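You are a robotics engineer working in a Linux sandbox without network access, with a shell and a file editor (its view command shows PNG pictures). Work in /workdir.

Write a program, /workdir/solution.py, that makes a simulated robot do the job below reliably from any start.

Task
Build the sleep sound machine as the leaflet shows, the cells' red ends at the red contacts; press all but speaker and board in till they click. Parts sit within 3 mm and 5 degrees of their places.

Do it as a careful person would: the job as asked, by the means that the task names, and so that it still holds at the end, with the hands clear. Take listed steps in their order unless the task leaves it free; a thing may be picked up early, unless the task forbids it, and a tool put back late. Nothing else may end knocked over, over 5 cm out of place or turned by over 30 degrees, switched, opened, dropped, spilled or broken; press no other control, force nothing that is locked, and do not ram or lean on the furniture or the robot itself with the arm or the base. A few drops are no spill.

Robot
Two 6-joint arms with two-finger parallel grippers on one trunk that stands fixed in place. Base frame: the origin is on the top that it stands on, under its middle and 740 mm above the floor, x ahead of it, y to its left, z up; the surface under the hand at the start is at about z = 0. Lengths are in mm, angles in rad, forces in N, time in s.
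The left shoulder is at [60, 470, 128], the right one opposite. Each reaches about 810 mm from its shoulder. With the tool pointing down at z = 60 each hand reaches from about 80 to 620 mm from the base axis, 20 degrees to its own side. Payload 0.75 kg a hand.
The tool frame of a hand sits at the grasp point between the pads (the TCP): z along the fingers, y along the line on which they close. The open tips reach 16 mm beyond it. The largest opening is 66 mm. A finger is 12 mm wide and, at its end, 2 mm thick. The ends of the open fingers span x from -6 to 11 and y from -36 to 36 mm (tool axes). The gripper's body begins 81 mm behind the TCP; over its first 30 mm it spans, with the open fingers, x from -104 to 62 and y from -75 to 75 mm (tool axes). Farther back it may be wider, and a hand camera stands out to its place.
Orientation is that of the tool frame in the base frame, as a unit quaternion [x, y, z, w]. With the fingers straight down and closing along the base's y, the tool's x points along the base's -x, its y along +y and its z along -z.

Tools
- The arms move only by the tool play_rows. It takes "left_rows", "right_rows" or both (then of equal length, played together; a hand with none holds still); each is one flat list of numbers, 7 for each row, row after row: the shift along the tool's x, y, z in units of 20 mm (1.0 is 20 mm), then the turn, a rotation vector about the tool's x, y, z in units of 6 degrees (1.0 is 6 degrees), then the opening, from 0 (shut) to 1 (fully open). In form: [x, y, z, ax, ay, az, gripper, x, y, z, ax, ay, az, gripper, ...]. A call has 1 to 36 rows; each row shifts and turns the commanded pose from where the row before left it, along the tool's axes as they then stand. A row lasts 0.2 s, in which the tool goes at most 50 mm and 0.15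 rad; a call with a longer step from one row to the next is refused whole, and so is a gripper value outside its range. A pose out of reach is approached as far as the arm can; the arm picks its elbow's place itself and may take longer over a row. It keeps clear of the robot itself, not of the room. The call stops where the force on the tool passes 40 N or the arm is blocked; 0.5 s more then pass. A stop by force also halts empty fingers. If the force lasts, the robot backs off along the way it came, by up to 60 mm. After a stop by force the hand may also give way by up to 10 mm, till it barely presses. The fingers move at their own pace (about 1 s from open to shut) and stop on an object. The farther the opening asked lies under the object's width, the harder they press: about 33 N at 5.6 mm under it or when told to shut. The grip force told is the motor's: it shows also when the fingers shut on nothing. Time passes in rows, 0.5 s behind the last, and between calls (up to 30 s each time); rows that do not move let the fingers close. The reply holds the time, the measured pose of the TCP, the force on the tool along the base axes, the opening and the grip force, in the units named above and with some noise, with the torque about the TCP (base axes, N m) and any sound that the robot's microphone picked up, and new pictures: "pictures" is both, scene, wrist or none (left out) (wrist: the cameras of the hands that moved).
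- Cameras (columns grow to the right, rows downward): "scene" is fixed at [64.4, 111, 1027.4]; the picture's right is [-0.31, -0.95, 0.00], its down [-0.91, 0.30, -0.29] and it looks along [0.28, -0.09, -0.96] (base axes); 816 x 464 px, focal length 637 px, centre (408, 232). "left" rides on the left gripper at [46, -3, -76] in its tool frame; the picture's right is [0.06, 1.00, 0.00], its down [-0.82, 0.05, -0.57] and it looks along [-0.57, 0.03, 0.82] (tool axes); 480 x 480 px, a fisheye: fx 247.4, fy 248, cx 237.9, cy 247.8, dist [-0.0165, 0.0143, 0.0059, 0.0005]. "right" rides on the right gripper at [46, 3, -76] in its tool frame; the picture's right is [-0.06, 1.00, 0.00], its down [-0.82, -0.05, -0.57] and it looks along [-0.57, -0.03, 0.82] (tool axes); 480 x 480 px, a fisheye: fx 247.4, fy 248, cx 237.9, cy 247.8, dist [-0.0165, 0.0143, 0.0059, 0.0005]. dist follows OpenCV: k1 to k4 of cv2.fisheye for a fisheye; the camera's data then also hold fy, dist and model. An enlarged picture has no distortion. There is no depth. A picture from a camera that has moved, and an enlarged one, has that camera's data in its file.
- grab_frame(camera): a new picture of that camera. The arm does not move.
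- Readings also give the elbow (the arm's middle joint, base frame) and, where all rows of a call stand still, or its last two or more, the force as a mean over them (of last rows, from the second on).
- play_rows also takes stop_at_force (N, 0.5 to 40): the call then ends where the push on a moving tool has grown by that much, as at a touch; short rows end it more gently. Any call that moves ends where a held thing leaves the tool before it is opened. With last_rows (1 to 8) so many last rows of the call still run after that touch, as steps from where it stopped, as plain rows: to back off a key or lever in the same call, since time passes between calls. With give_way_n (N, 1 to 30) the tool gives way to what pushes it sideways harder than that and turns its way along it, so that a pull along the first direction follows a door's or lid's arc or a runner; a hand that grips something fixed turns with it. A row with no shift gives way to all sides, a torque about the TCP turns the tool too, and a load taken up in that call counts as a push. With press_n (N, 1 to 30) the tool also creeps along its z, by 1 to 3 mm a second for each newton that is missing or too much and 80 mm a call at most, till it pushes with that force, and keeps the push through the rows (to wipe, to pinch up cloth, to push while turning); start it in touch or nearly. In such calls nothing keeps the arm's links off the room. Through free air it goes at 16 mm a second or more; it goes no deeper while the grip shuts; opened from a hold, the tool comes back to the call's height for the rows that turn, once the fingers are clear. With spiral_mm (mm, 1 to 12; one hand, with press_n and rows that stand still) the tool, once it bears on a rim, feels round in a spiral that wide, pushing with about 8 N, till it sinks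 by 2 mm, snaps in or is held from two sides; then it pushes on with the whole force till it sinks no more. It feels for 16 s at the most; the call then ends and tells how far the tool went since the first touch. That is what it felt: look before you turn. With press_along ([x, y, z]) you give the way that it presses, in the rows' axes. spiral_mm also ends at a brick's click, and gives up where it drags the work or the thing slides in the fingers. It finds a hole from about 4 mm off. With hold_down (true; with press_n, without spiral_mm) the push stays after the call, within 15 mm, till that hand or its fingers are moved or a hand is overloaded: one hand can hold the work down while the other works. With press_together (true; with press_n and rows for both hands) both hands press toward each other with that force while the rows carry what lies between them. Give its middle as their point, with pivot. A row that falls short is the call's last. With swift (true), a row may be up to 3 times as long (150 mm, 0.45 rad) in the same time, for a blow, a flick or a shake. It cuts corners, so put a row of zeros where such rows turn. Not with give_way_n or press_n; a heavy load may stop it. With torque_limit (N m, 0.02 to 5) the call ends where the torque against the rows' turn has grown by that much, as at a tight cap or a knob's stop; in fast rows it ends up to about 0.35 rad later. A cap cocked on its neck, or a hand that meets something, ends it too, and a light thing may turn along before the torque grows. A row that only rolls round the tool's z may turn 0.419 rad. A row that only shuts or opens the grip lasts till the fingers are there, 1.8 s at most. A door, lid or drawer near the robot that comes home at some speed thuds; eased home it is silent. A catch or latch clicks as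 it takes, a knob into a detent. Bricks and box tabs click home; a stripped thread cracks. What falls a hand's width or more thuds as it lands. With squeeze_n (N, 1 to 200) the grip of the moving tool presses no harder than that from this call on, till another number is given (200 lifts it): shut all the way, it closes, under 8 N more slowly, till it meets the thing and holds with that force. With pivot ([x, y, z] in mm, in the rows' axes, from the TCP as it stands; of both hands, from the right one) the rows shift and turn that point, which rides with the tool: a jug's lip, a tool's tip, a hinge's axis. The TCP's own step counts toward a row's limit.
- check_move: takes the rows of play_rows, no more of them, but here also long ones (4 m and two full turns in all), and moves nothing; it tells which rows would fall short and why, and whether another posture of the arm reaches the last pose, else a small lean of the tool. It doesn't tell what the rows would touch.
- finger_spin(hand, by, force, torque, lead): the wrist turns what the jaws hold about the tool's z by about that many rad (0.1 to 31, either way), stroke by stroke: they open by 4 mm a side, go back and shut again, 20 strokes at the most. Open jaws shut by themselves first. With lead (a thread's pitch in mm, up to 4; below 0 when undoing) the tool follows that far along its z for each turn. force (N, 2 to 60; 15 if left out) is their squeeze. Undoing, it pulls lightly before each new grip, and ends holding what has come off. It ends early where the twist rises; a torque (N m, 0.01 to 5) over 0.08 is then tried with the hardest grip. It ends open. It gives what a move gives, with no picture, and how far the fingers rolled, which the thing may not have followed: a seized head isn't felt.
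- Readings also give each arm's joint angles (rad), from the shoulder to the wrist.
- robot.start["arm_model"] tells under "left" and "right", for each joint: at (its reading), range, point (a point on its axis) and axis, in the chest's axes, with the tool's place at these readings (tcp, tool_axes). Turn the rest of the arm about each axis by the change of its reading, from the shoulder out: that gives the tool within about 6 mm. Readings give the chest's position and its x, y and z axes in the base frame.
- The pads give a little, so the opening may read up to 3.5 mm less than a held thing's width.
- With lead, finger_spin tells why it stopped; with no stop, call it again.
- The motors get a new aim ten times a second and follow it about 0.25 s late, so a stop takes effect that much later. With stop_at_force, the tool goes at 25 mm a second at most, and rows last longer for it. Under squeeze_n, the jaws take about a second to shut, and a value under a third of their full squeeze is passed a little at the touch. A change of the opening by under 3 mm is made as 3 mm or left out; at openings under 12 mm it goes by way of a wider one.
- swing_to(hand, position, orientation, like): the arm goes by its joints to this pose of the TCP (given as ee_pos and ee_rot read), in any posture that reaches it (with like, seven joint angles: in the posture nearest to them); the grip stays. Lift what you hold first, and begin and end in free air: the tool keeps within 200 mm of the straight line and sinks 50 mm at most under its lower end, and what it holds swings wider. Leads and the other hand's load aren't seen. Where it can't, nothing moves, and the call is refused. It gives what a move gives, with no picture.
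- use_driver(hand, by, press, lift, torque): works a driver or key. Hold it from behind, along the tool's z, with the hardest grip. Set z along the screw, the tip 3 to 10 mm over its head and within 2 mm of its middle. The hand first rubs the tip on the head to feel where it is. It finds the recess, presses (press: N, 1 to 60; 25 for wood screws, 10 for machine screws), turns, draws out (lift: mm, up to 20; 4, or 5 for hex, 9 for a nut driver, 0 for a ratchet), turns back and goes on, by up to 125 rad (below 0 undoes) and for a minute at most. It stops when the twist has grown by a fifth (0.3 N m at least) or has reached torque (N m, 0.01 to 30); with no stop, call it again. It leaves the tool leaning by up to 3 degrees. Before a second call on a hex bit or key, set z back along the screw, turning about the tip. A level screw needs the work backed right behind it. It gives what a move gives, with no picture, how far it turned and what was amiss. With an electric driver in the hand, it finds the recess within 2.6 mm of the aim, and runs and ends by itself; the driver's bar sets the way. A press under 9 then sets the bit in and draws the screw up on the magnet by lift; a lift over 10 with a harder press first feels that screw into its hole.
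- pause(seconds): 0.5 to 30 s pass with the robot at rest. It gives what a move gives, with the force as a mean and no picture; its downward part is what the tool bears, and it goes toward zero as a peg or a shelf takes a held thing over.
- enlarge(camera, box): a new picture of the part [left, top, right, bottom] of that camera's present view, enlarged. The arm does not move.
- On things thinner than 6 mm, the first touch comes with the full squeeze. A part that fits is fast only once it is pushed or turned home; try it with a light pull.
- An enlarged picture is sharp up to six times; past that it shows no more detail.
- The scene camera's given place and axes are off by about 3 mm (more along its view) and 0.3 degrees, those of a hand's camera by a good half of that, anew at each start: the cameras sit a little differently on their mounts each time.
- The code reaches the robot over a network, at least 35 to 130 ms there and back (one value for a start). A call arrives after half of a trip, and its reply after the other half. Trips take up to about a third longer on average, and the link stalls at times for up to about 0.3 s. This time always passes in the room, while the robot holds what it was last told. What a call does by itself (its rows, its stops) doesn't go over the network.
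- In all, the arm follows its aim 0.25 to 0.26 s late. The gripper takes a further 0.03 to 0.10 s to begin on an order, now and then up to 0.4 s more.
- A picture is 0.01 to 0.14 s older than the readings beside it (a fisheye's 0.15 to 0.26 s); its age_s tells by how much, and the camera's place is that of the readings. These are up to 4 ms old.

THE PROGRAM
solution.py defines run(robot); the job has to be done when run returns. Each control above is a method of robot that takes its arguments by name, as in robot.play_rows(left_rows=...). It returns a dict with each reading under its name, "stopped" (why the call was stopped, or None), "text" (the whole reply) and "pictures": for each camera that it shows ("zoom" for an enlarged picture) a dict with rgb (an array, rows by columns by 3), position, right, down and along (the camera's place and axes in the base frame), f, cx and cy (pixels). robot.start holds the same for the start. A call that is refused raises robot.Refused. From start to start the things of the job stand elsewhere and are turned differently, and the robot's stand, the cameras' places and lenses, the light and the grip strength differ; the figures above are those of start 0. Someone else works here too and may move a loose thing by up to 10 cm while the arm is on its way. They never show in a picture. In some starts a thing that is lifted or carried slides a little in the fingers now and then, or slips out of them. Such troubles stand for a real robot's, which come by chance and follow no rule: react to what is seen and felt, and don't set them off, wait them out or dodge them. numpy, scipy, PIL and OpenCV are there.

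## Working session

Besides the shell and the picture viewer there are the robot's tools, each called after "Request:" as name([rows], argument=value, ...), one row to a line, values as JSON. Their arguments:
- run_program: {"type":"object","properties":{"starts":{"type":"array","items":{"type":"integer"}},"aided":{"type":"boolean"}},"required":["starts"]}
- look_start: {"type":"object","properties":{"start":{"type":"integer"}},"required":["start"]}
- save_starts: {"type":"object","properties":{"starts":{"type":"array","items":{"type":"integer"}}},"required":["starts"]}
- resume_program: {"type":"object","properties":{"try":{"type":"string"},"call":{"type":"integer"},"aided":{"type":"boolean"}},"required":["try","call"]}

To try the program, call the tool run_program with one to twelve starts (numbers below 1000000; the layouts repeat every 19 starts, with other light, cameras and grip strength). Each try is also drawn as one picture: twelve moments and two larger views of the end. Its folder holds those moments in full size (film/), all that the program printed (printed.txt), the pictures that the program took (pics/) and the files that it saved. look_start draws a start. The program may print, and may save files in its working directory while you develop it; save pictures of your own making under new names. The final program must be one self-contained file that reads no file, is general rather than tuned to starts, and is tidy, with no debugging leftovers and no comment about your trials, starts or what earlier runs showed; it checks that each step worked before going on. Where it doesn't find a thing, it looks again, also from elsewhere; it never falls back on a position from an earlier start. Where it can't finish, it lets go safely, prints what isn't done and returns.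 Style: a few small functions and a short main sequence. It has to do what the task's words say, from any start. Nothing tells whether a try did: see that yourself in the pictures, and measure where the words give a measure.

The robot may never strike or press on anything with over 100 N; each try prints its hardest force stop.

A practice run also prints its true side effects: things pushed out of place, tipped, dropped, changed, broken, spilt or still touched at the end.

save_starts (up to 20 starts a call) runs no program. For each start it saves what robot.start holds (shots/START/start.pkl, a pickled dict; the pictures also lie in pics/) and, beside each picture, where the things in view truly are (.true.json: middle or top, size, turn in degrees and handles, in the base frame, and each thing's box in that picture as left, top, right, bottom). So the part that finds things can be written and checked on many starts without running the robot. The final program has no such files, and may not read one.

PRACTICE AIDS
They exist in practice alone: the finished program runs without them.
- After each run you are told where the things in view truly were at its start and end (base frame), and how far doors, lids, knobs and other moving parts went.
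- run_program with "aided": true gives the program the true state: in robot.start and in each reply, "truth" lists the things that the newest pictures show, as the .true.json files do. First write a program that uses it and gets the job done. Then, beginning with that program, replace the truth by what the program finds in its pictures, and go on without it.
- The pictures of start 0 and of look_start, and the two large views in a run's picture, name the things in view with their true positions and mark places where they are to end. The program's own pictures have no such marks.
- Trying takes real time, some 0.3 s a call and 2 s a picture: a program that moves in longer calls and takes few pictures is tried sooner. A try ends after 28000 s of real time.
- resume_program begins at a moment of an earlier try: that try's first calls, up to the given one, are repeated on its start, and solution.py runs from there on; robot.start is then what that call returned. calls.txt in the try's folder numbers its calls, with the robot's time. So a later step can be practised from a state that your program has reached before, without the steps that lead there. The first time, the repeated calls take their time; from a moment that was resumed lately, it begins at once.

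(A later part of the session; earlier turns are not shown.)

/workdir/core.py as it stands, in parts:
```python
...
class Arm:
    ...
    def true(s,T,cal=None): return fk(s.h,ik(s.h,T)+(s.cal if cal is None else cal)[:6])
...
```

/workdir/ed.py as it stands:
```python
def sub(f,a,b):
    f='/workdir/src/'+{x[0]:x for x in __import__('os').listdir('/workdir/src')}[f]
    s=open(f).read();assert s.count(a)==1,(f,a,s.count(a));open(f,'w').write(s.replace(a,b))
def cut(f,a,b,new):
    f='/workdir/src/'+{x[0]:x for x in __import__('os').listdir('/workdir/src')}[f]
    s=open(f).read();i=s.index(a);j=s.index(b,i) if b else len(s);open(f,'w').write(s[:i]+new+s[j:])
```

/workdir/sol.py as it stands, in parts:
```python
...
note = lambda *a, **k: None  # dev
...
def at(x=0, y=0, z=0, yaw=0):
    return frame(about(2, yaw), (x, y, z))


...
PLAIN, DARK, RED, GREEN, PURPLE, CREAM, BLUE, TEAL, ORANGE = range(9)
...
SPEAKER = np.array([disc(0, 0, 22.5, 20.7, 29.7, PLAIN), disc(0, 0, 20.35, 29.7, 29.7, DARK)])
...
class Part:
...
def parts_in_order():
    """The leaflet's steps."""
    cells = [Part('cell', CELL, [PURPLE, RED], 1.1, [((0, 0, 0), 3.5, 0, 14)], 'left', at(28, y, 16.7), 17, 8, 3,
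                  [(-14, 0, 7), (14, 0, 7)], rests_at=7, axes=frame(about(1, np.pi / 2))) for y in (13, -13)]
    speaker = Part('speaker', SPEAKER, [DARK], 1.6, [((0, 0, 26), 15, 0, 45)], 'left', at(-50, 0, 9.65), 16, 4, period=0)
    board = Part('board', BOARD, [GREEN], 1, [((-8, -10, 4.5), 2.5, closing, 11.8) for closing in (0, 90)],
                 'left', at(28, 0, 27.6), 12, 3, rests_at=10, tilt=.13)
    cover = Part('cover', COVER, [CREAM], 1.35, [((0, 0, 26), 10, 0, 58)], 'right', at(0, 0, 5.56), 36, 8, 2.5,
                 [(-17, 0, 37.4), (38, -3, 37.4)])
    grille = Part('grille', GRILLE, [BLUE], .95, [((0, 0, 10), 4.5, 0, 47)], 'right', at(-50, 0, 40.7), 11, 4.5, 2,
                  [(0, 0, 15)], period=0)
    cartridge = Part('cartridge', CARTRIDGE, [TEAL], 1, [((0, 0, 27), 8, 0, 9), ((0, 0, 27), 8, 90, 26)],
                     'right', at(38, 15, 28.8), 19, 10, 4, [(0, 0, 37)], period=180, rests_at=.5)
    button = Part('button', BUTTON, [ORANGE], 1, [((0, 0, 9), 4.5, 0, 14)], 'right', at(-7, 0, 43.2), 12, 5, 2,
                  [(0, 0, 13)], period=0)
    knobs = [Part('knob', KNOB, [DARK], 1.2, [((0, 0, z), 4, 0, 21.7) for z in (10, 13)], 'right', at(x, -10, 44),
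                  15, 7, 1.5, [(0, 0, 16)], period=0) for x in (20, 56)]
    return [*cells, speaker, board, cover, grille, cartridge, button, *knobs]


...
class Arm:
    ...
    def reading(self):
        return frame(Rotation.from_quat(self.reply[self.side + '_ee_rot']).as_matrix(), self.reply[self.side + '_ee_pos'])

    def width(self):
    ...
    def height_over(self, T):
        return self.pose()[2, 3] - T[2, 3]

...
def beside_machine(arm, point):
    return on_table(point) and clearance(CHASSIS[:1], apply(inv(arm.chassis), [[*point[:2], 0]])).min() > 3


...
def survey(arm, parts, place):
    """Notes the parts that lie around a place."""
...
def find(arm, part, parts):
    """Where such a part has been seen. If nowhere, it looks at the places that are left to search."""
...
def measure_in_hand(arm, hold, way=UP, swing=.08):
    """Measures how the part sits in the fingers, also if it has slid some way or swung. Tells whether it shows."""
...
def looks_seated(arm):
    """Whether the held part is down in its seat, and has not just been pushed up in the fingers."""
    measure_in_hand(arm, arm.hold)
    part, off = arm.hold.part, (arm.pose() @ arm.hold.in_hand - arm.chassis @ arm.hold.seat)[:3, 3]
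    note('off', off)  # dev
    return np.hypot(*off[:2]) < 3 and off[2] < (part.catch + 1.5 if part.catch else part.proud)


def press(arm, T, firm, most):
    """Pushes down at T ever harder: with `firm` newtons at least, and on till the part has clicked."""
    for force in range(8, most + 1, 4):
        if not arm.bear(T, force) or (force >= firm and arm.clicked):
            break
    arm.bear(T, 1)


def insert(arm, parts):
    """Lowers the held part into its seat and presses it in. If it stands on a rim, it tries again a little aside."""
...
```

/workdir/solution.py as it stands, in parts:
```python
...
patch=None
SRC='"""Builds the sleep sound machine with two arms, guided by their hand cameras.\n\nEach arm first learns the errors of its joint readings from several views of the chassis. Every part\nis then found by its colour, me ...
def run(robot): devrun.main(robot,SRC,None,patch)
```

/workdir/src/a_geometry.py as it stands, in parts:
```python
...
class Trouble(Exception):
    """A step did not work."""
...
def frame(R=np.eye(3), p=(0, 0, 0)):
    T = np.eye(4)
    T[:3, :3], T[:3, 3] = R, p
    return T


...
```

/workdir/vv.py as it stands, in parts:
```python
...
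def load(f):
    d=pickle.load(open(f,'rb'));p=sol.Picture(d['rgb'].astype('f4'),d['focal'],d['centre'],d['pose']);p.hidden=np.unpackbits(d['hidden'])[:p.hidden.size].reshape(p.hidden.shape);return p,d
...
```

```bash
cd /workdir; cat src/c_vision.py; cat mk.py; cat ed.py
```

```text
# ---------------------------------------------------------------- pictures

class Picture:
    """A pinhole picture with the camera's pose; `hidden` marks what the hand or its load covers."""

    def __init__(self, rgb, focal, centre, pose):
        self.rgb, self.focal, self.centre, self.pose = rgb, focal, np.array(centre) - .5, pose
        self.hidden = np.zeros(rgb.shape[:2], np.uint8)
        smooth = cv2.blur(rgb, (1, 7))
        self.grain = max(.5, np.median(np.linalg.norm(smooth[:, 2:] - smooth[:, :-2], axis=2)))

    def pixels(self, T, points):
        P = apply(inv(self.pose) @ T, points)
        return self.centre + self.focal * P[..., :2] / np.maximum(P[..., 2:], 1)

    def shows(self, pixels):
        inside = ((pixels > 4) & (pixels < np.array(self.rgb.shape[1::-1]) - 5)).all(-1)
        return inside & (sample(self.hidden, pixels)[..., 0] == 0)

    def fill(self, image, T, points, value):
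        hull = cv2.convexHull((np.clip(self.pixels(T, points), -5e3, 5e3) * 16).round().astype(np.int32))
        cv2.fillConvexPoly(image, hull, value, shift=4)

    def paint(self, shape, T):
        """Draws a shape from back to front. Gives the layer in each pixel, and the solids in the layers' order."""
        eye, layers = (inv(T) @ self.pose)[:3, 3], np.zeros_like(self.hidden)
        order = np.lexsort((-np.linalg.norm(shape[:, :2] - eye[:2], axis=1), shape[:, 6] > shape[:, 5],
                            np.round(shape[:, 5] * np.sign(eye[2] - shape[:, 5].mean()))))
        for layer, s in enumerate(shape[order], 1):
            rings = [np.c_[(outline(s) - inset * AROUND)[::4], np.full(45, z)]
                     for z, inset in ((s[5], 0), (s[6] - s[8], 0), (s[6], s[8]))]
            self.fill(layers, T, np.vstack(rings), layer)
        return layers, order

    def hide(self, shape, T):
        self.hidden |= cv2.dilate(self.paint(shape, T)[0], np.ones((7, 7), np.uint8))

    def shrunk(self, point, most):
        """The picture with at most so many pixels to a millimetre at this point."""
        scale = min(1, most * np.linalg.norm(point - self.pose[:3, 3]) / self.focal)
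        size = [round(n * scale) for n in self.rgb.shape[1::-1]]
        scale = size[0] / self.rgb.shape[1]
        small = Picture(cv2.resize(self.rgb, size, interpolation=cv2.INTER_AREA), self.focal * scale,
                        (self.centre + .5) * scale, self.pose)
        small.hidden = cv2.resize(self.hidden, size, interpolation=cv2.INTER_NEAREST_EXACT)
        return small

    def from_above(self, centre, half, scale):
        """The square around `centre` as the camera would see it if it looked straight down."""
        steps, eye = (np.arange(int(2 * half * scale)) + .5) / scale - half, self.pose[:3, 3]
        x, y = np.meshgrid(steps, -steps)
        pixels = self.pixels(at(*centre), np.dstack([x, y, 0 * x]))
        smooth = cv2.GaussianBlur(self.rgb, (0, 0), .45 * self.focal / np.linalg.norm(eye - centre) / scale)
        top = Picture(sample(smooth, pixels), scale * (eye - centre)[2], scale * (half + (eye - centre)[:2] * [1, -1]),
                      frame(about(0, np.pi), eye))
        top.hidden[~self.shows(pixels)] = 1
        return top


def sample(image, pixels):
    where = pixels.reshape(len(pixels), -1, 2).astype(np.float32)
    values = cv2.remap(image, where, None, cv2.INTER_LINEAR, borderMode=cv2.BORDER_REPLICATE)
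    return values.reshape(pixels.shape[:-1] + (-1,))


def fisheye_pixels(lens, P):
    off = np.hypot(P[..., :1], P[..., 1:2]) + 1e-9
    angle = np.arctan2(off, P[..., 2:])
    bent = angle * np.polyval([*lens['dist'][::-1], 1], angle**2)
    return np.array([lens['cx'], lens['cy']]) - .5 + bent * P[..., :2] / off * [lens['f'], lens['fy']]


# ---------------------------------------------------------------- measuring by edges

def rim_samples(solid, step):
    """Evenly spaced points on a solid's outline, each with its outward normal."""
    half, radius, rows = solid[2:4] - solid[4], solid[4], []
    on_arc = max(int(np.ceil(radius * np.pi / 2 / step)), 3 * (half.max() < .01))
    for k, corner in enumerate(half * [(1, 1), (-1, 1), (-1, -1), (1, -1)]):
        angles = ((np.arange(on_arc) + .5) / max(on_arc, 1) + k) * np.pi / 2
        rows += [[*corner, np.cos(a), np.sin(a)] for a in angles]
        length, (nx, ny) = 2 * half[k % 2], [(0, 1), (-1, 0), (0, -1), (1, 0)][k]
        count = round(length / step)
        rows += [[*corner + np.array([-ny, nx]) * length * (i + .5) / count, nx, ny] for i in range(count)]
    rows = np.array(rows).reshape(-1, 4)
    return solid[:2] + rows[:, :2] + radius * rows[:, 2:], rows[:, 2:]


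def solid_edges(solid, eye, step):
    """Points on the edges of a solid that face the eye, each followed by the edge's direction."""
    bottom, top, _, bevel, rounded = solid[5:]
    P, normal = rim_samples(solid, step)
    side = ((eye[:2] - P) * normal).sum(1)
    wall, lid, slope = side > 0, eye[2] > top, side + bevel + eye[2] - top > 0
    shows = np.not_equal if rounded else np.logical_or
    rims = [(top, bevel, shows(slope if bevel else wall, lid))]
    rims += [(bottom, 0, wall | (eye[2] < bottom))] * int(top > bottom)
    rims += [(top - bevel, 0, shows(wall, slope))] * int(bevel > 0)
    rows = [np.c_[P - inset * normal, 0 * side + z, -normal[:, 1], normal[:, 0], 0 * side][seen]
            for z, inset, seen in rims]
    ring, count = outline(solid), int((top - bevel - bottom) / step)
    facing = ((ring - eye[:2]) * AROUND).sum(1)
    for p in ring[facing * np.roll(facing, 1) < 0]:
        rows += [[*p, bottom + (top - bevel - bottom) * (i + .5) / count, 0, 0, 1] for i in range(count)]
    return np.vstack(rows)


def visible_edges(picture, shape, T, step):
    """The edge points that the picture should show: on the shape, as pixels, their normals and contrast."""
    edges = [solid_edges(s, (inv(T) @ picture.pose)[:3, 3], step) for s in shape]
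    owner, edges = np.repeat(np.arange(len(shape)), [len(e) for e in edges]), np.vstack(edges)
    pixels = picture.pixels(T, edges[:, :3])
    normals = (picture.pixels(T, edges[:, :3] + .1 * edges[:, 3:]) - pixels)[:, ::-1] * [1, -1]
    normals /= np.linalg.norm(normals, axis=1, keepdims=True) + 1e-9
    layers, order = picture.paint(shape, T)
    beside = [np.clip(pixels + d * normals, 0, len(layers) - 1).round().astype(int) for d in (1.6, -1.6)]
    outer, inner = [layers[p[:, 1], p[:, 0]] for p in beside]
    keep = picture.shows(pixels) & (np.maximum(outer, inner) <= np.argsort(order)[owner] + 1)
    contrast = CONTRAST[np.r_[PLAIN, shape[order, 7]].astype(int)]
    return edges[keep, :3], pixels[keep], normals[keep], (contrast[outer] - contrast[inner])[keep]


def steps_across(picture, pixels, normals, contrast, reach):
    """The six clearest steps in colour along each normal: how far off they lie, and how much they count."""
    offsets, along = np.arange(-reach - 1.5, reach + 1.6, .5), normals[:, ::-1] * [-1, 1]
    grid = (pixels[:, None, None] + offsets[:, None, None] * normals[:, None, None]
            + np.arange(-3, 3.1, 1.5)[:, None] * along[:, None, None])
    profile = sample(picture.rgb, grid).mean(2)
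    jump = np.linalg.norm(profile[:, 4:] - profile[:, :-4], axis=2)
    before, here, after = jump[:, :-2], jump[:, 1:-1], jump[:, 2:]
    change, sure = np.log((profile[:, 5:-1] + 8) / (profile[:, 1:-5] + 8)), np.linalg.norm(contrast, axis=1)[:, None]
    agrees = (change * contrast[:, None]).sum(2) / (np.linalg.norm(change, axis=2) * sure + 1e-9)
    size = here * np.where(sure > 0, np.clip(2.5 * agrees, 0, 1), 1) / picture.grain
    weight = ((here >= after) & (here > before)) * size**2 / (size**2 + 16) * (1 + np.minimum(size / 60, .5))
    where = offsets[3:-3] + .25 * np.clip((before - after) / np.minimum(before - 2 * here + after, -1e-9), -1, 1)
    best = np.argsort(-weight, axis=1)[:, :6]
    return np.take_along_axis(where, best, 1), np.take_along_axis(weight, best, 1)


def best_change(J, where, weight, prior, so_far, guesses, widths):
    """Improves many guessed changes of pose at once, and keeps the one that puts most edges on steps."""
    cell, rows = max(np.abs(where).max() + 3, 6) / 60, np.arange(len(J))
    JJ = (J[:, :, None] * J[:, None]).reshape(len(J), -1)
    for width in widths:
        pull = weight[:, None] * np.exp(-.5 * ((np.arange(-60, 61)[:, None] * cell - where[:, None]) / width) ** 2)
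        strength, nearest = pull.max(2) / (2 * width**2), np.take_along_axis(where, pull.argmax(2), 1)
        for _ in range(3):
            k = np.clip(np.round(guesses @ J.T / cell).astype(int) + 60, 0, 120)
            W = strength[rows, k]
            goal = (W * nearest[rows, k]) @ J - prior @ so_far
            guesses = np.linalg.solve((W @ JJ).reshape(-1, 6, 6) + prior, goal[..., None])[..., 0]
        hits = (weight * np.exp(-.5 * (((guesses @ J.T)[..., None] - where) / width) ** 2)).max(2)
        ranks = np.argsort((((guesses + so_far) @ prior) * (guesses + so_far)).sum(1) - hits.sum(1))
        guesses = guesses[ranks[:max(1, len(ranks) // 2)]]
    return guesses[0], hits[ranks[0]].mean(), (W[ranks[0]] @ JJ).reshape(6, 6)


def fit(picture, shape, start, doubt):
    """Lays a shape's edges on the picture's, near `start`. Gives the pose, the match and its precision."""
    T, step = start, max(.5, np.ptp(corners(shape), axis=0).max() / 90)
    guesses = np.random.default_rng(0).multivariate_normal(np.zeros(6), doubt, 160) * (np.arange(160) > 0)[:, None]
    for widths in (None, (1.5, .8), (.8, .6)):
        points, pixels, normals, contrast = visible_edges(picture, shape, T, step)
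        if len(points) < 25:
            return start, 0, np.zeros((6, 6))
        J = np.transpose([((picture.pixels(T @ to_pose(e), points) - pixels) * normals).sum(1) / 1e-4
                          for e in np.eye(6) * 1e-4])
        reach = 4 if widths else int(np.clip(2.5 * np.percentile((guesses @ J.T).std(0), 80), 5, 30))
        change, match, precision = best_change(
            J, *steps_across(picture, pixels, normals, contrast, reach), np.linalg.inv(doubt),
            to_vector(inv(start) @ T), guesses, widths or (reach / 5 + 1, reach / 12 + 1, 1.2, .8))
        T, guesses = T @ to_pose(change), np.zeros((1, 6))
    return T, match, precision


def measure(picture, part, pose, sigmas, about_frame=np.eye(4), shift=(0, 0, 0)):
    """A part's pose and how well it matches, given a guess, how far that may be off, and a likely shift."""
    start = pose @ part.axes
    shift = np.r_[shift @ start[:3, :3], 0, 0, 0]
    T, match, _ = fit(picture, part.shape, start, spread(sigmas, inv(part.axes) @ about_frame) + np.outer(shift, shift))
    note('fit', picture, part.name, part.shape, start, T, match)  # dev
    return T @ inv(part.axes), match


# ---------------------------------------------------------------- finding by colour

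def chroma(rgb):
    return np.log((rgb[..., ::2] + 4) / (rgb[..., 1:2] + 4))


def chroma_around(picture, part, pose):
    low, high = [f(apply(part.axes, corners(part.shape)), 0) for f in (np.min, np.max)]
    ring = outline(np.array(block(0, 0, *(high - low)[:2] / 2 + 6, 0, 0, PLAIN, 6)))
    pixels = picture.pixels(pose, np.c_[ring, np.full(len(ring), -part.rests_at)])
    shown = picture.shows(pixels)
    return np.median(chroma(sample(picture.rgb, pixels))[shown if shown.any() else ~shown], 0)


def likeness(rgb, grey, colour, size):
    """How much each pixel looks like a colour; dark is what is darker than its surroundings."""
    if colour == DARK:
        light = np.log(rgb.mean(2) + 4)
        return np.minimum((cv2.morphologyEx(light, cv2.MORPH_CLOSE, np.ones((int(size) | 1,) * 2)) - light) / .7, 2)
    (a, b, faintest), hue = HUES[colour], chroma(rgb) - grey
    along, across = hue @ [a, b], np.abs(hue @ [-b, a])
    return np.clip(1.5 * np.minimum(along / faintest, 2 - across / (.3 * np.abs(along) + .03)) - 1, 0, 1)


def colour_matches(picture, grey, part, centre, half, yaws, allowed):
    """Up to three level poses within `half` of `centre` at which the part's coloured outline fits."""
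    extent = apply(part.axes, corners(part.shape))
    width, length = np.sort(np.ptp(extent, axis=0)[:2])
    scale, band = min(1.2, 24 / width), cv2.getStructuringElement(cv2.MORPH_ELLIPSE, (9, 9))
    top = picture.from_above(centre + [0, 0, (extent[:, 2].min() + extent[:, 2].max()) / 2], half + length / 2, scale)
    size, shown = (fft.next_fast_len(len(top.rgb) + int(length * scale)),) * 2, 1. - top.hidden
    maps = [fft.rfft2(likeness(top.rgb, grey, colour, 2 * width * scale) * shown, size) for colour in part.colours]
    shown, steps = fft.rfft2(shown, size), fft.fftfreq(size[0], scale / size[0])
    shifts = np.dstack(np.meshgrid(steps, -steps, 0.))

    def mean_under(mask, spectrum):
        kernel = np.conj(fft.rfft2(mask.astype(np.float32), size))
        return fft.irfft2(spectrum * kernel, size) / np.maximum(fft.irfft2(shown * kernel, size), .6 * mask.sum() + 1)

    def scores(T, within):
        layers, order = top.paint(part.shape, T @ part.axes)
        masks = [(np.r_[PLAIN, part.shape[order, 7]][layers] == colour).astype(np.uint8) for colour in part.colours]
        contrast = [mean_under(m - cv2.erode(m, band), f) - mean_under(cv2.dilate(m, band) - m, f)
                    for m, f in zip(masks, maps)]
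        return np.mean(contrast, 0) * (np.abs(shifts).max(2) <= within)

    found, rough = [], np.max([scores(at(*centre, yaw), half) for yaw in yaws], 0)
    while len(found) < 3 and rough.max() > .25:
        shift = shifts[np.unravel_index(rough.argmax(), size)]
        rough[np.linalg.norm(shifts - shift, axis=2) < .7 * length] = 0
        if allowed(centre + shift):
            fine = np.array([scores(at(*centre + shift, yaw), 12) for yaw in yaws])
            k, row, column = np.unravel_index(fine.argmax(), fine.shape)
            found.append((fine.max(), at(*centre + shift + shifts[row, column], yaws[k])))
    return found


def locate(picture, grey, part, centre, half, allowed=lambda p: True, tilt=0, leeway=0):
    """The places near `centre` where the picture shows such a part lying, best first."""
    tilt, on_tray, found = max(tilt, part.tilt), 4 * (part.side is not None), []
    yaws = np.arange(0, part.period or 1, 10) * DEG
    centre = np.r_[centre[:2], on_tray + part.rests_at]
    for colour_match, pose in colour_matches(picture, grey, part, centre, half, yaws, allowed):
        sight = pose[:3, 3] - picture.pose[:3, 3]
        if on_tray and (chroma_around(picture, part, pose) - grey) @ HUES[BLUE][:2] < .07:
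            pose = at(*sight * on_tray / -sight[2]) @ pose
        sigmas, tries = np.array([2, 2, .3, tilt, tilt, .07 if part.period else 1e-3]), []
        depth = 100 * tilt * sight / np.linalg.norm(sight)
        for flip in (0, np.pi)[:1 + (part.period == 360 and len(part.colours) == 1)]:
            first, _ = measure(picture, part, pose @ at(yaw=flip), sigmas, shift=depth)
            tries.append(measure(picture, part, first, sigmas / 3, shift=depth / 3))
        pose, edge_match = max(tries, key=lambda t: t[1])
        note('match', part.name, colour_match, edge_match, pose)  # dev
        if colour_match + edge_match > part.least_match - leeway and all(apart(pose, T) > 10 for _, T in found):
            found.append((colour_match + edge_match, pose))
    return [pose for _, pose in sorted(found, key=lambda f: -f[0])]


"""python3 mk.py dev [resume.pkl] [patchfile] | final"""
import sys,glob
lines=''.join(open(f).read() for f in sorted(glob.glob('/workdir/src/*.py'))).splitlines(True)
src=''.join(l for l in lines if not l.rstrip().endswith('# final'));open('/workdir/sol.py','w').write(src);compile(src,'sol.py','exec')
if sys.argv[1]=='final':
    out=''.join(l.replace('  # final','') for l in lines if not l.rstrip().endswith('# dev'));compile(out,'solution.py','exec');open('/workdir/solution.py','w').write(out)
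elif sys.argv[1]=='dev':
    res=sys.argv[2] if len(sys.argv)>2 and sys.argv[2]!='-' else None;patch=open(sys.argv[3]).read() if len(sys.argv)>3 else 'patch=None'
    open('/workdir/solution.py','w').write("import sys;sys.path.insert(0,'/workdir')\nimport devrun\n%s\nSRC=%r\ndef run(robot): devrun.main(robot,SRC,%r,patch)\n"%(patch,src,res and '/workdir/'+res))
def sub(f,a,b):
    f='/workdir/src/'+{x[0]:x for x in __import__('os').listdir('/workdir/src')}[f]
    s=open(f).read();assert s.count(a)==1,(f,a,s.count(a));open(f,'w').write(s.replace(a,b))
def cut(f,a,b,new):
    f='/workdir/src/'+{x[0]:x for x in __import__('os').listdir('/workdir/src')}[f]
    s=open(f).read();i=s.index(a);j=s.index(b,i) if b else len(s);open(f,'w').write(s[:i]+new+s[j:])
```

```bash
cd /workdir; cat t11.py; cat s2.py; cat devrun.py | head -80
```

```text
import glob,pickle,re,numpy as np,sol,collections,json
from sol import *
np.set_printoptions(suppress=True,precision=2,linewidth=200)
LF={};TR={}
for f in glob.glob('shots/*/pics/*scene*.true.json'):
    T=json.load(open(f));T=T if isinstance(T,list) else T.get('things',T);n=int(f.split('/')[1])%19;TR[n]=T
    for t in T:
        if t['name']=='leaflet': LF[n]=t
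print(LF[2]);res=[];S=collections.defaultdict(lambda:([],[]))
for run in sorted(glob.glob('runs/03[57]*')+glob.glob('runs/04[1-9]*')):
    n=int(run.split('start')[1])%19;t=LF[n];L=open(run+'/log.txt').read()
    for f in glob.glob(run+'/dev/*.pkl'):
        d=pickle.load(open(f,'rb'));T=forward(d['side'],joints(d['side'],d['reading'])+d['errors'][:6])[0]
        P=apply(inv(at(*t['centre'][:2],0,t['yaw']*DEG))@T,hand_points(d['width']))
        h=t['foot_top_z'][1];gap=(P[:,2]/h-.5)*t['size'][1]-P[:,1];ok=(abs(P[:,0])<t['size'][0]/2+10)&(P[:,2]<h+10)
        if ok.any(): res.append((gap[ok].min(),f,T[:3,3]))
    sv={int(m[1]) for m in re.finditer(r'  match (\d+) .*\n  survey',L)}
    for i,name,c,e,x,y in re.findall(r'  match (\d+) (\w+) (\S+)\+(\S+) \[ *(\S+) +(\S+)',L):
        if int(i) in sv:
            p=np.array([float(x),float(y)]);real=any(name in q['name'].split()[-1] and np.linalg.norm(p-q['centre'][:2])<15 for q in TR[n])
            S[name][0 if real else 1].append((float(c)+float(e),float(c),float(e),*p))
res.sort(key=lambda r:r[0])
for r in res[:8]: print(r)
for k,(a,b) in S.items():
    a=np.array(a);b=np.array(sorted(b,reverse=True));print(k,len(a),'real',np.percentile(a[:,0],[0,3,10,50]),'false',[(round(v[0],2),int(v[3]),int(v[4])) for v in b[:9].tolist()])
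"""only the unusual events of runs"""
import sys,glob,re
for d in sorted(sum([glob.glob('/workdir/runs/%s*'%a) for a in sys.argv[1:]],[])):
    L=open(d+'/log.txt').read();print('##',d.split('/')[-1],L.strip().split('\n')[-1],'BUILT' if 'is built' in L else 'FAILED')
    for sec in ('c call 0\n'+L).split('===== '):
        ls=sec.split('\n');head=ls[0].split();o=[];tries=[];F=0
        for i,l in enumerate(ls):
            m=re.match(r'  push (\d+) \[(.*?)\] F \[(.*?)\]',l)
            if m:
                v=[float(x) for x in m[2].split()];snap='snap' in ls[i-1] or 'click' in ls[i-1]
                if m[1]=='0': tries.append('(%.1f,%.1f|%.1f)'%tuple(v[:3]))
                if snap and (len(v)!=6 or int(m[1])>32): o.append('SNAP%s@%s'%('h' if len(v)==6 else 'f',m[1]))
            elif l.startswith('SEATED'):
                v=[float(x) for x in re.search(r'\[(.*?)\]',l)[1].split()];t=(v[3]**2+v[4]**2)**.5
                if head[0] not in '016' and (max(map(abs,v[:3]))>1.6 or t>2.5) or float(l.split()[-1])<.4: o.append('S[%.1f %.1f %.1f t%.0f m%s]'%(*v[:3],t,l.split()[-1]))
            elif l.startswith('  held'):
                v=[float(x) for x in re.search(r'\[(.*?)\]',l)[1].split()]
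                if max(map(abs,v[:3]))>2.5 or max(map(abs,v[3:]))>6 or float(l.split()[-1])<.25: o.append('held[%.1f %.1f %.1f %.0f %.0f %.0f]'%tuple(v)+l.split()[-1])
            elif re.match(r'   \[\d+\]',l) and not l.endswith(('heard: snap','heard: click')): o.append(l.strip().replace('stopped in ','').split('; the comm')[0][:95])
            elif re.match(r'[a-zA-Z]',l) and not l.startswith(('TRUTH','END','cal ','The sleep')) and i:
                x='!!'+l[:48]
                if not o or o[-1]!=x: o.append(x)
        if len(tries)>1: o=tries+o
        if o: print(' ',head[0],'c'+head[2],*o)
"""dev wrapper: logs, pickles state"""
import sys,pickle,os,time,traceback,numpy as np,cv2,importlib
sys.path.insert(0,'/workdir')
np.set_printoptions(suppress=True,precision=2,linewidth=220)
K=np.array([1,1,1,57.3,57.3,57.3])
class Proxy:
    def __init__(s,robot): s._r=robot;s.start=robot.start;s.Refused=robot.Refused;s.n=0;s.resumed=None;s.truth=robot.start.get('truth');s.last=robot.start
    def __getattr__(s,k):
        f=getattr(s._r,k)
        def g(**a):
            r=f(**a);s.n+=1;s.last=r if 'time' in r else s.last
            if r.get('pictures'): s.truth=r.get('truth')
            x=[l for l in r['text'].split('\n') if not l.startswith(('left_','right_','chest','time','stops so far','left joints','right joints','head pan')) and k!='enlarge']
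            if x: print('   [%d]'%s.n,' | '.join(x)[:400])
            return r
        return g
def setup(sol,robot):
    sys.stdout=open('log.txt','w',buffering=1);P=Proxy(robot);pics=[];os.makedirs('dev',exist_ok=True)
    def note(kind,*a):
        if kind=='resume': return P.resumed
        if kind=='slid':
            if a[1]>1.05*a[0]: print('  slid %.2f %.2f'%a[:2],a[2]*K)
        elif kind=='look':
            arm,pic=a;pic.id=P.n;pic.meta=dict(side=arm.side,truth=P.truth,reading=arm.reading(),errors=arm.errors,width=arm.width(),grey=arm.grey,fits=[],chassis=arm.chassis)
        elif kind=='fit':
            pic,name,S,T0,T,m=a
            if not hasattr(pic,'meta'): return
            pic.meta['fits'].append((name,S,T0,T,m,pic.pose))
            pickle.dump(dict(pic.meta,rgb=np.clip(pic.rgb+.5,0,255).astype('uint8'),focal=pic.focal,centre=pic.centre+.5,pose=pic.pose,hidden=np.packbits(pic.hidden>0)),open('dev/%04d.pkl'%pic.id,'wb'))
            if sys._getframe(2).f_code.co_name!='locate': print('  fit %d %s %.2f'%(pic.id,name,m),sol.to_vector(sol.inv(T0)@T)*K)
        elif kind=='match': print('  match %d %s %.2f+%.2f'%(P.n,*a[:3]),a[3][:3,3].round(1),'%.0f'%(sol.yaw_of(a[3])*57.3))
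        elif kind=='cal':
            x,r=a
            if sys._getframe(2).f_code.co_name=='calibrate': print('cal',x[1:6]*57.3,x[6:9],x[9:12]*57.3,x[12:14],'%.1f'%(x[14]*57.3),'rms',r)
        elif kind=='survey': print('  survey',a[0],[(p.name,*T[:2,3].round().astype(int).tolist()) for p,T in a[1]])
        elif kind=='plan': print('  plan %s %.1f'%a[:2],'axis',a[2].in_hand[2,:3],'w',a[2].width)
        elif kind=='push':
            F,arm,T=a;h=arm.hold
            if h and h.seat is None: h=None
            d=sol.to_vector(sol.inv(arm.chassis@h.part.seat)@arm.pose()@h.in_hand@sol.inv(h.seat)@h.part.seat)*K if h else (arm.pose()-T)[:3,3]
            print('  push',F,d,'F',np.array(arm.reply[arm.side+'_ft_force']),arm.width())
        elif kind in('held',): print('  held',a[0]*K,'%.2f'%a[1])
        elif kind=='seated': print('SEATED',a[0],a[1]*K,'%.2f'%a[2]);print('TRUTH',[(t['name'][-7:],t['centre'],t['yaw'],t['tilt'],t['foot_top_z']) for t in P.truth or [] if 'chassis' in t['name'] or a[0] in t['name'].split()[-1]])
        elif kind=='state':
            arms,parts=a;i=sum(p.placed for p in parts);print('=====',i,'call',P.n,'t %.0f'%P.last.get('time',0))
            pickle.dump(({h:{k:(v if k!='loose' else [(parts.index(p),T) for p,T in v]) for k,v in arm.__dict__.items() if k not in('robot','reply','hold')} for h,arm in arms.items()},[p.placed for p in parts],P.n),open('state%d.pkl'%i,'wb'))
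        else: print('  ',kind,*a)
    sol.note=note;return P
def restore(sol,P,file):
    A,done,P.n=pickle.load(open(file,'rb'));parts=sol.parts_in_order();arms={}
    for p,d in zip(parts,done): p.placed=p.home=d
    for h,d in A.items():
        a=arms[h]=sol.Arm.__new__(sol.Arm);a.lag=np.zeros(6);a.clicked=False;a.snags=[];a.__dict__.update(d,robot=P,reply=P.start,hold=None,loose=[(parts[i],T) for i,T in d['loose']])
    return arms,parts
def main(robot,source,resume=None,patch=None):
    import types
    sol=types.ModuleType('sol');sys.modules['sol']=sol;exec(compile(source,'sol.py','exec'),sol.__dict__);P=setup(sol,robot)
    if patch: patch(sol)
    try:
        if resume: P.resumed=restore(sol,P,resume)[::-1]
        sol.run(P)
    except Exception: traceback.print_exc(file=sys.stdout)
    print('END t %.0f calls %d'%(P.last.get('time',0),P.n))
```

```bash
cd /workdir; python3 mk.py sol; python3 t11.py 2>&1 | cut -c1-330; python3 - <<'E'
import glob,json,collections,numpy as np
X=collections.defaultdict(list)
for f in glob.glob('shots/*/pics/*scene*.true.json'):
    T=json.load(open(f));T=T if isinstance(T,list) else T.get('things',T)
    for t in T: X[t['name']].append(t['centre'][:2])
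for k,v in X.items():
    v=np.array(v);print(k,len(v),v.min(0),v.max(0))
E
```

```text
{'name': 'leaflet', 'centre': [501.0, -41.0, 133.0], 'size': [420.0, 193.0, 265.0], 'yaw': -90.0, 'tilt': 0, 'foot_top_z': [0.0, 265.0], 'box': [394, 53, 606, 212]}
(np.float64(30.72091471294319), 'runs/037_start44/dev/0114.pkl', array([322.9 ,   9.22,  72.36]))
(np.float64(30.72091471294319), 'runs/037_start44/dev/0115.pkl', array([322.9 ,   9.22,  72.36]))
(np.float64(36.30319354808495), 'runs/037_start51/dev/0107.pkl', array([314.77,  80.13,  45.42]))
(np.float64(37.36237668299188), 'runs/042_start108/dev/0107.pkl', array([313.95,  80.42,  45.85]))
(np.float64(40.90933394790083), 'runs/041_start3/dev/0053.pkl', array([349.56,  24.66,  72.67]))
(np.float64(40.90933394790083), 'runs/041_start3/dev/0054.pkl', array([349.56,  24.66,  72.67]))
(np.float64(41.19527974276695), 'runs/037_start41/dev/0053.pkl', array([350.79,  26.22,  74.9 ]))
(np.float64(41.19527974276695), 'runs/037_start41/dev/0054.pkl', array([350.79,  26.22,  74.9 ]))
cell 76 real [1.48 1.54 1.62 1.8 ] false [(2.13, 289, 304), (2.07, 286, 335), (2.05, 212, 290), (2.01, 290, 304), (1.93, 244, 302), (1.89, 182, 309), (1.81, 245, 303), (1.73, 267, 209), (1.0, 258, 263)]
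speaker 41 real [2.07 2.07 2.1  2.51] false [(2.38, 269, 197), (2.26, 269, 198), (1.25, 215, 76), (1.25, 217, 72), (1.21, 166, 246), (1.21, 217, 72), (1.19, 218, 70), (1.18, 360, 294), (1.18, 164, 246)]
board 87 real [0.74 1.08 1.29 1.51] false [(1.49, 422, 299), (1.45, 361, 179), (1.34, 422, 299), (0.64, 324, 409), (0.63, 322, 406), (0.61, 323, 409), (0.6, 318, 399), (0.6, 323, 408)]
cover 42 real [1.45 1.49 1.55 1.69] false [(1.81, 341, -222), (1.79, 342, -221), (1.25, 451, -202), (1.23, 451, -202), (1.22, 458, -129), (1.17, 457, -128), (1.14, 433, -87), (1.07, 458, -92), (1.06, 457, -79)]
grille 42 real [1.34 1.34 1.37 1.5 ] false [(1.63, 240, -164), (1.61, 240, -164), (1.53, 331, -216), (1.3, 308, -217), (0.86, 452, -113), (0.82, 476, -72), (0.82, 476, -72), (0.82, 467, -69), (0.81, 476, -71)]
cartridge 47 real [0.82 1.14 1.22 1.39] false [(0.76, 199, -335), (0.68, 484, -154), (0.67, 485, -153), (0.67, 484, -152), (0.64, 485, -153), (0.64, 484, -152), (0.64, 482, -154)]
button 46 real [1.19 1.24 1.34 1.57] false [(1.8, 243, -270), (1.31, 447, -151), (1.05, 468, -112), (1.05, 467, -113), (1.04, 467, -113), (1.0, 467, -113), (0.98, 466, -113), (0.97, 467, -112)]
knob 92 real [1.53 1.6  1.68 2.  ] false [(1.24, 445, -214), (1.21, 391, -154), (1.19, 396, -162), (1.18, 397, -161), (1.18, 395, -163), (1.14, 387, -199), (1.13, 445, -178), (1.12, 445, -178), (1.12, 444, -213)]
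sound machine chassis 19 [230. -54.] [359. 107.]
small speaker 19 [189. 129.] [290. 254.]
circuit board 19 [158. 132.] [439. 393.]
lithium cell 38 [163. 229.] [306. 361.]
sound machine cover 19 [ 278. -265.] [ 389. -195.]
speaker grille 19 [ 175. -210.] [ 292. -131.]
sound cartridge 19 [ 212. -325.] [ 322. -249.]
power button 19 [ 205. -270.] [ 316. -193.]
control knob 38 [  -6. -350.] [ 267. -184.]
cover tray 19 [ 220. -265.] [ 332. -190.]
leaflet 19 [501. -91.] [598.  94.]
cell tray 19 [235. 172.] [333. 306.]
```

```bash
cd /workdir; cp -r src src_v3; python3 - <<'E'
from ed import *
cut('e','def find(arm, part, parts):','# ---------------------------------------------------------------- picking','''def find(arm, part, parts):
    """Where such a part has been seen: on the machine, else the nearest. If nowhere, it searches on."""
    while not (seen := [pose for kind, pose in arm.loose if kind.name == part.name]):
        if not arm.to_search:
            raise Trouble(f'no {part.name} is to be seen')
        survey(arm, parts, arm.to_search.pop(0))
    pose = min(seen, key=lambda T: (beside_machine(arm, T[:3, 3]), T[0, 3]))
    arm.loose = [other for other in arm.loose if other[1] is not pose]
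    arm.to_search.insert(0, pose[:2, 3])
    return pose


''')
cut('e','def looks_seated(arm):','def press(arm','''def looks_seated(arm, gap):
    """Whether the held part is within this gap of its seat, and has not just been pushed up in the fingers."""
    measure_in_hand(arm, arm.hold)
    off = (arm.pose() @ arm.hold.in_hand - arm.chassis @ arm.hold.seat)[:3, 3]
    note('off', off)  # dev
    return np.hypot(*off[:2]) < 5 and off[2] < gap


''')
sub('e','''        if arm.height_over(T) < part.proud:
            if part.catch:
                press(arm, T, 12, 32)
            if arm.clicked or looks_seated(arm):
                return
''','''        if arm.clicked or arm.height_over(T) < part.proud or looks_seated(arm, part.proud):
            if part.catch:
                press(arm, T, 12, 32)
            if arm.clicked or looks_seated(arm, part.catch + 1.5 if part.catch else part.proud):
                return
''')
sub('b',"[ORANGE], 1, ","[ORANGE], 1.1, ")
sub('b',"KNOB, [DARK], 1.2, ","KNOB, [DARK], 1.35, ")
E
grep -n "clicked" src/*.py; python3 mk.py final; awk 'length>120{print FILENAME": "FNR": "length}' solution.py; wc -l solution.py; python3 -m pyflakes solution.py
```

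```text
src/d_arm.py:46:        self.command, self.opening, self.hold, self.clicked = self.reading(), OPEN, None, False
src/d_arm.py:79:                self.clicked = sound != 'pop'
src/e_job.py:307:    """Pushes down at T ever harder: with `firm` newtons at least, and on till the part has clicked."""
src/e_job.py:309:        if not arm.bear(T, force) or (force >= firm and arm.clicked):
src/e_job.py:322:        if arm.clicked or arm.height_over(T) < part.proud or looks_seated(arm, part.proud):
src/e_job.py:325:            if arm.clicked or looks_seated(arm, part.catch + 1.5 if part.catch else part.proud):
src/e_job.py:357:    if part.shape is CELL or (part.catch and not arm.clicked and pose is not None):
src/e_job.py:363:    part.placed = part.home = arm.clicked if part.catch else in_place
src/e_job.py:393:    arm.clicked, arm.to_search, arm.snags = False, [], []
solution.py: 254: 121
solution.py: 594: 122
1131 solution.py
python3.13: No module named pyflakes
```

```bash
cd /workdir; sed -n '254p;594p' solution.py; python3 - <<'E'
from ed import *
sub('b',"""    speaker = Part('speaker', SPEAKER, [DARK], 1.6, [((0, 0, 26), 15, 0, 45)], 'left', at(-50, 0, 9.65), 16, 4, period=0)
""","""    speaker = Part('speaker', SPEAKER, [DARK], 1.6, [((0, 0, 26), 15, 0, 45)], 'left', at(-50, 0, 9.65), 16, 4,
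                   period=0)
""")
sub('d',"""        return frame(Rotation.from_quat(self.reply[self.side + '_ee_rot']).as_matrix(), self.reply[self.side + '_ee_pos'])
""","""        turn = Rotation.from_quat(self.reply[self.side + '_ee_rot'])
        return frame(turn.as_matrix(), self.reply[self.side + '_ee_pos'])
""")
E
python3 mk.py final; awk 'length>120{print FILENAME": "FNR": "length}' solution.py; grep -n "note\|# dev\|# final" solution.py; cp solution.py cand_v2.py
```

```text
    speaker = Part('speaker', SPEAKER, [DARK], 1.6, [((0, 0, 26), 15, 0, 45)], 'left', at(-50, 0, 9.65), 16, 4, period=0)
        return frame(Rotation.from_quat(self.reply[self.side + '_ee_rot']).as_matrix(), self.reply[self.side + '_ee_pos'])
967:    """Puts back what the hand still holds, or notes where it was lost, and rises."""
```

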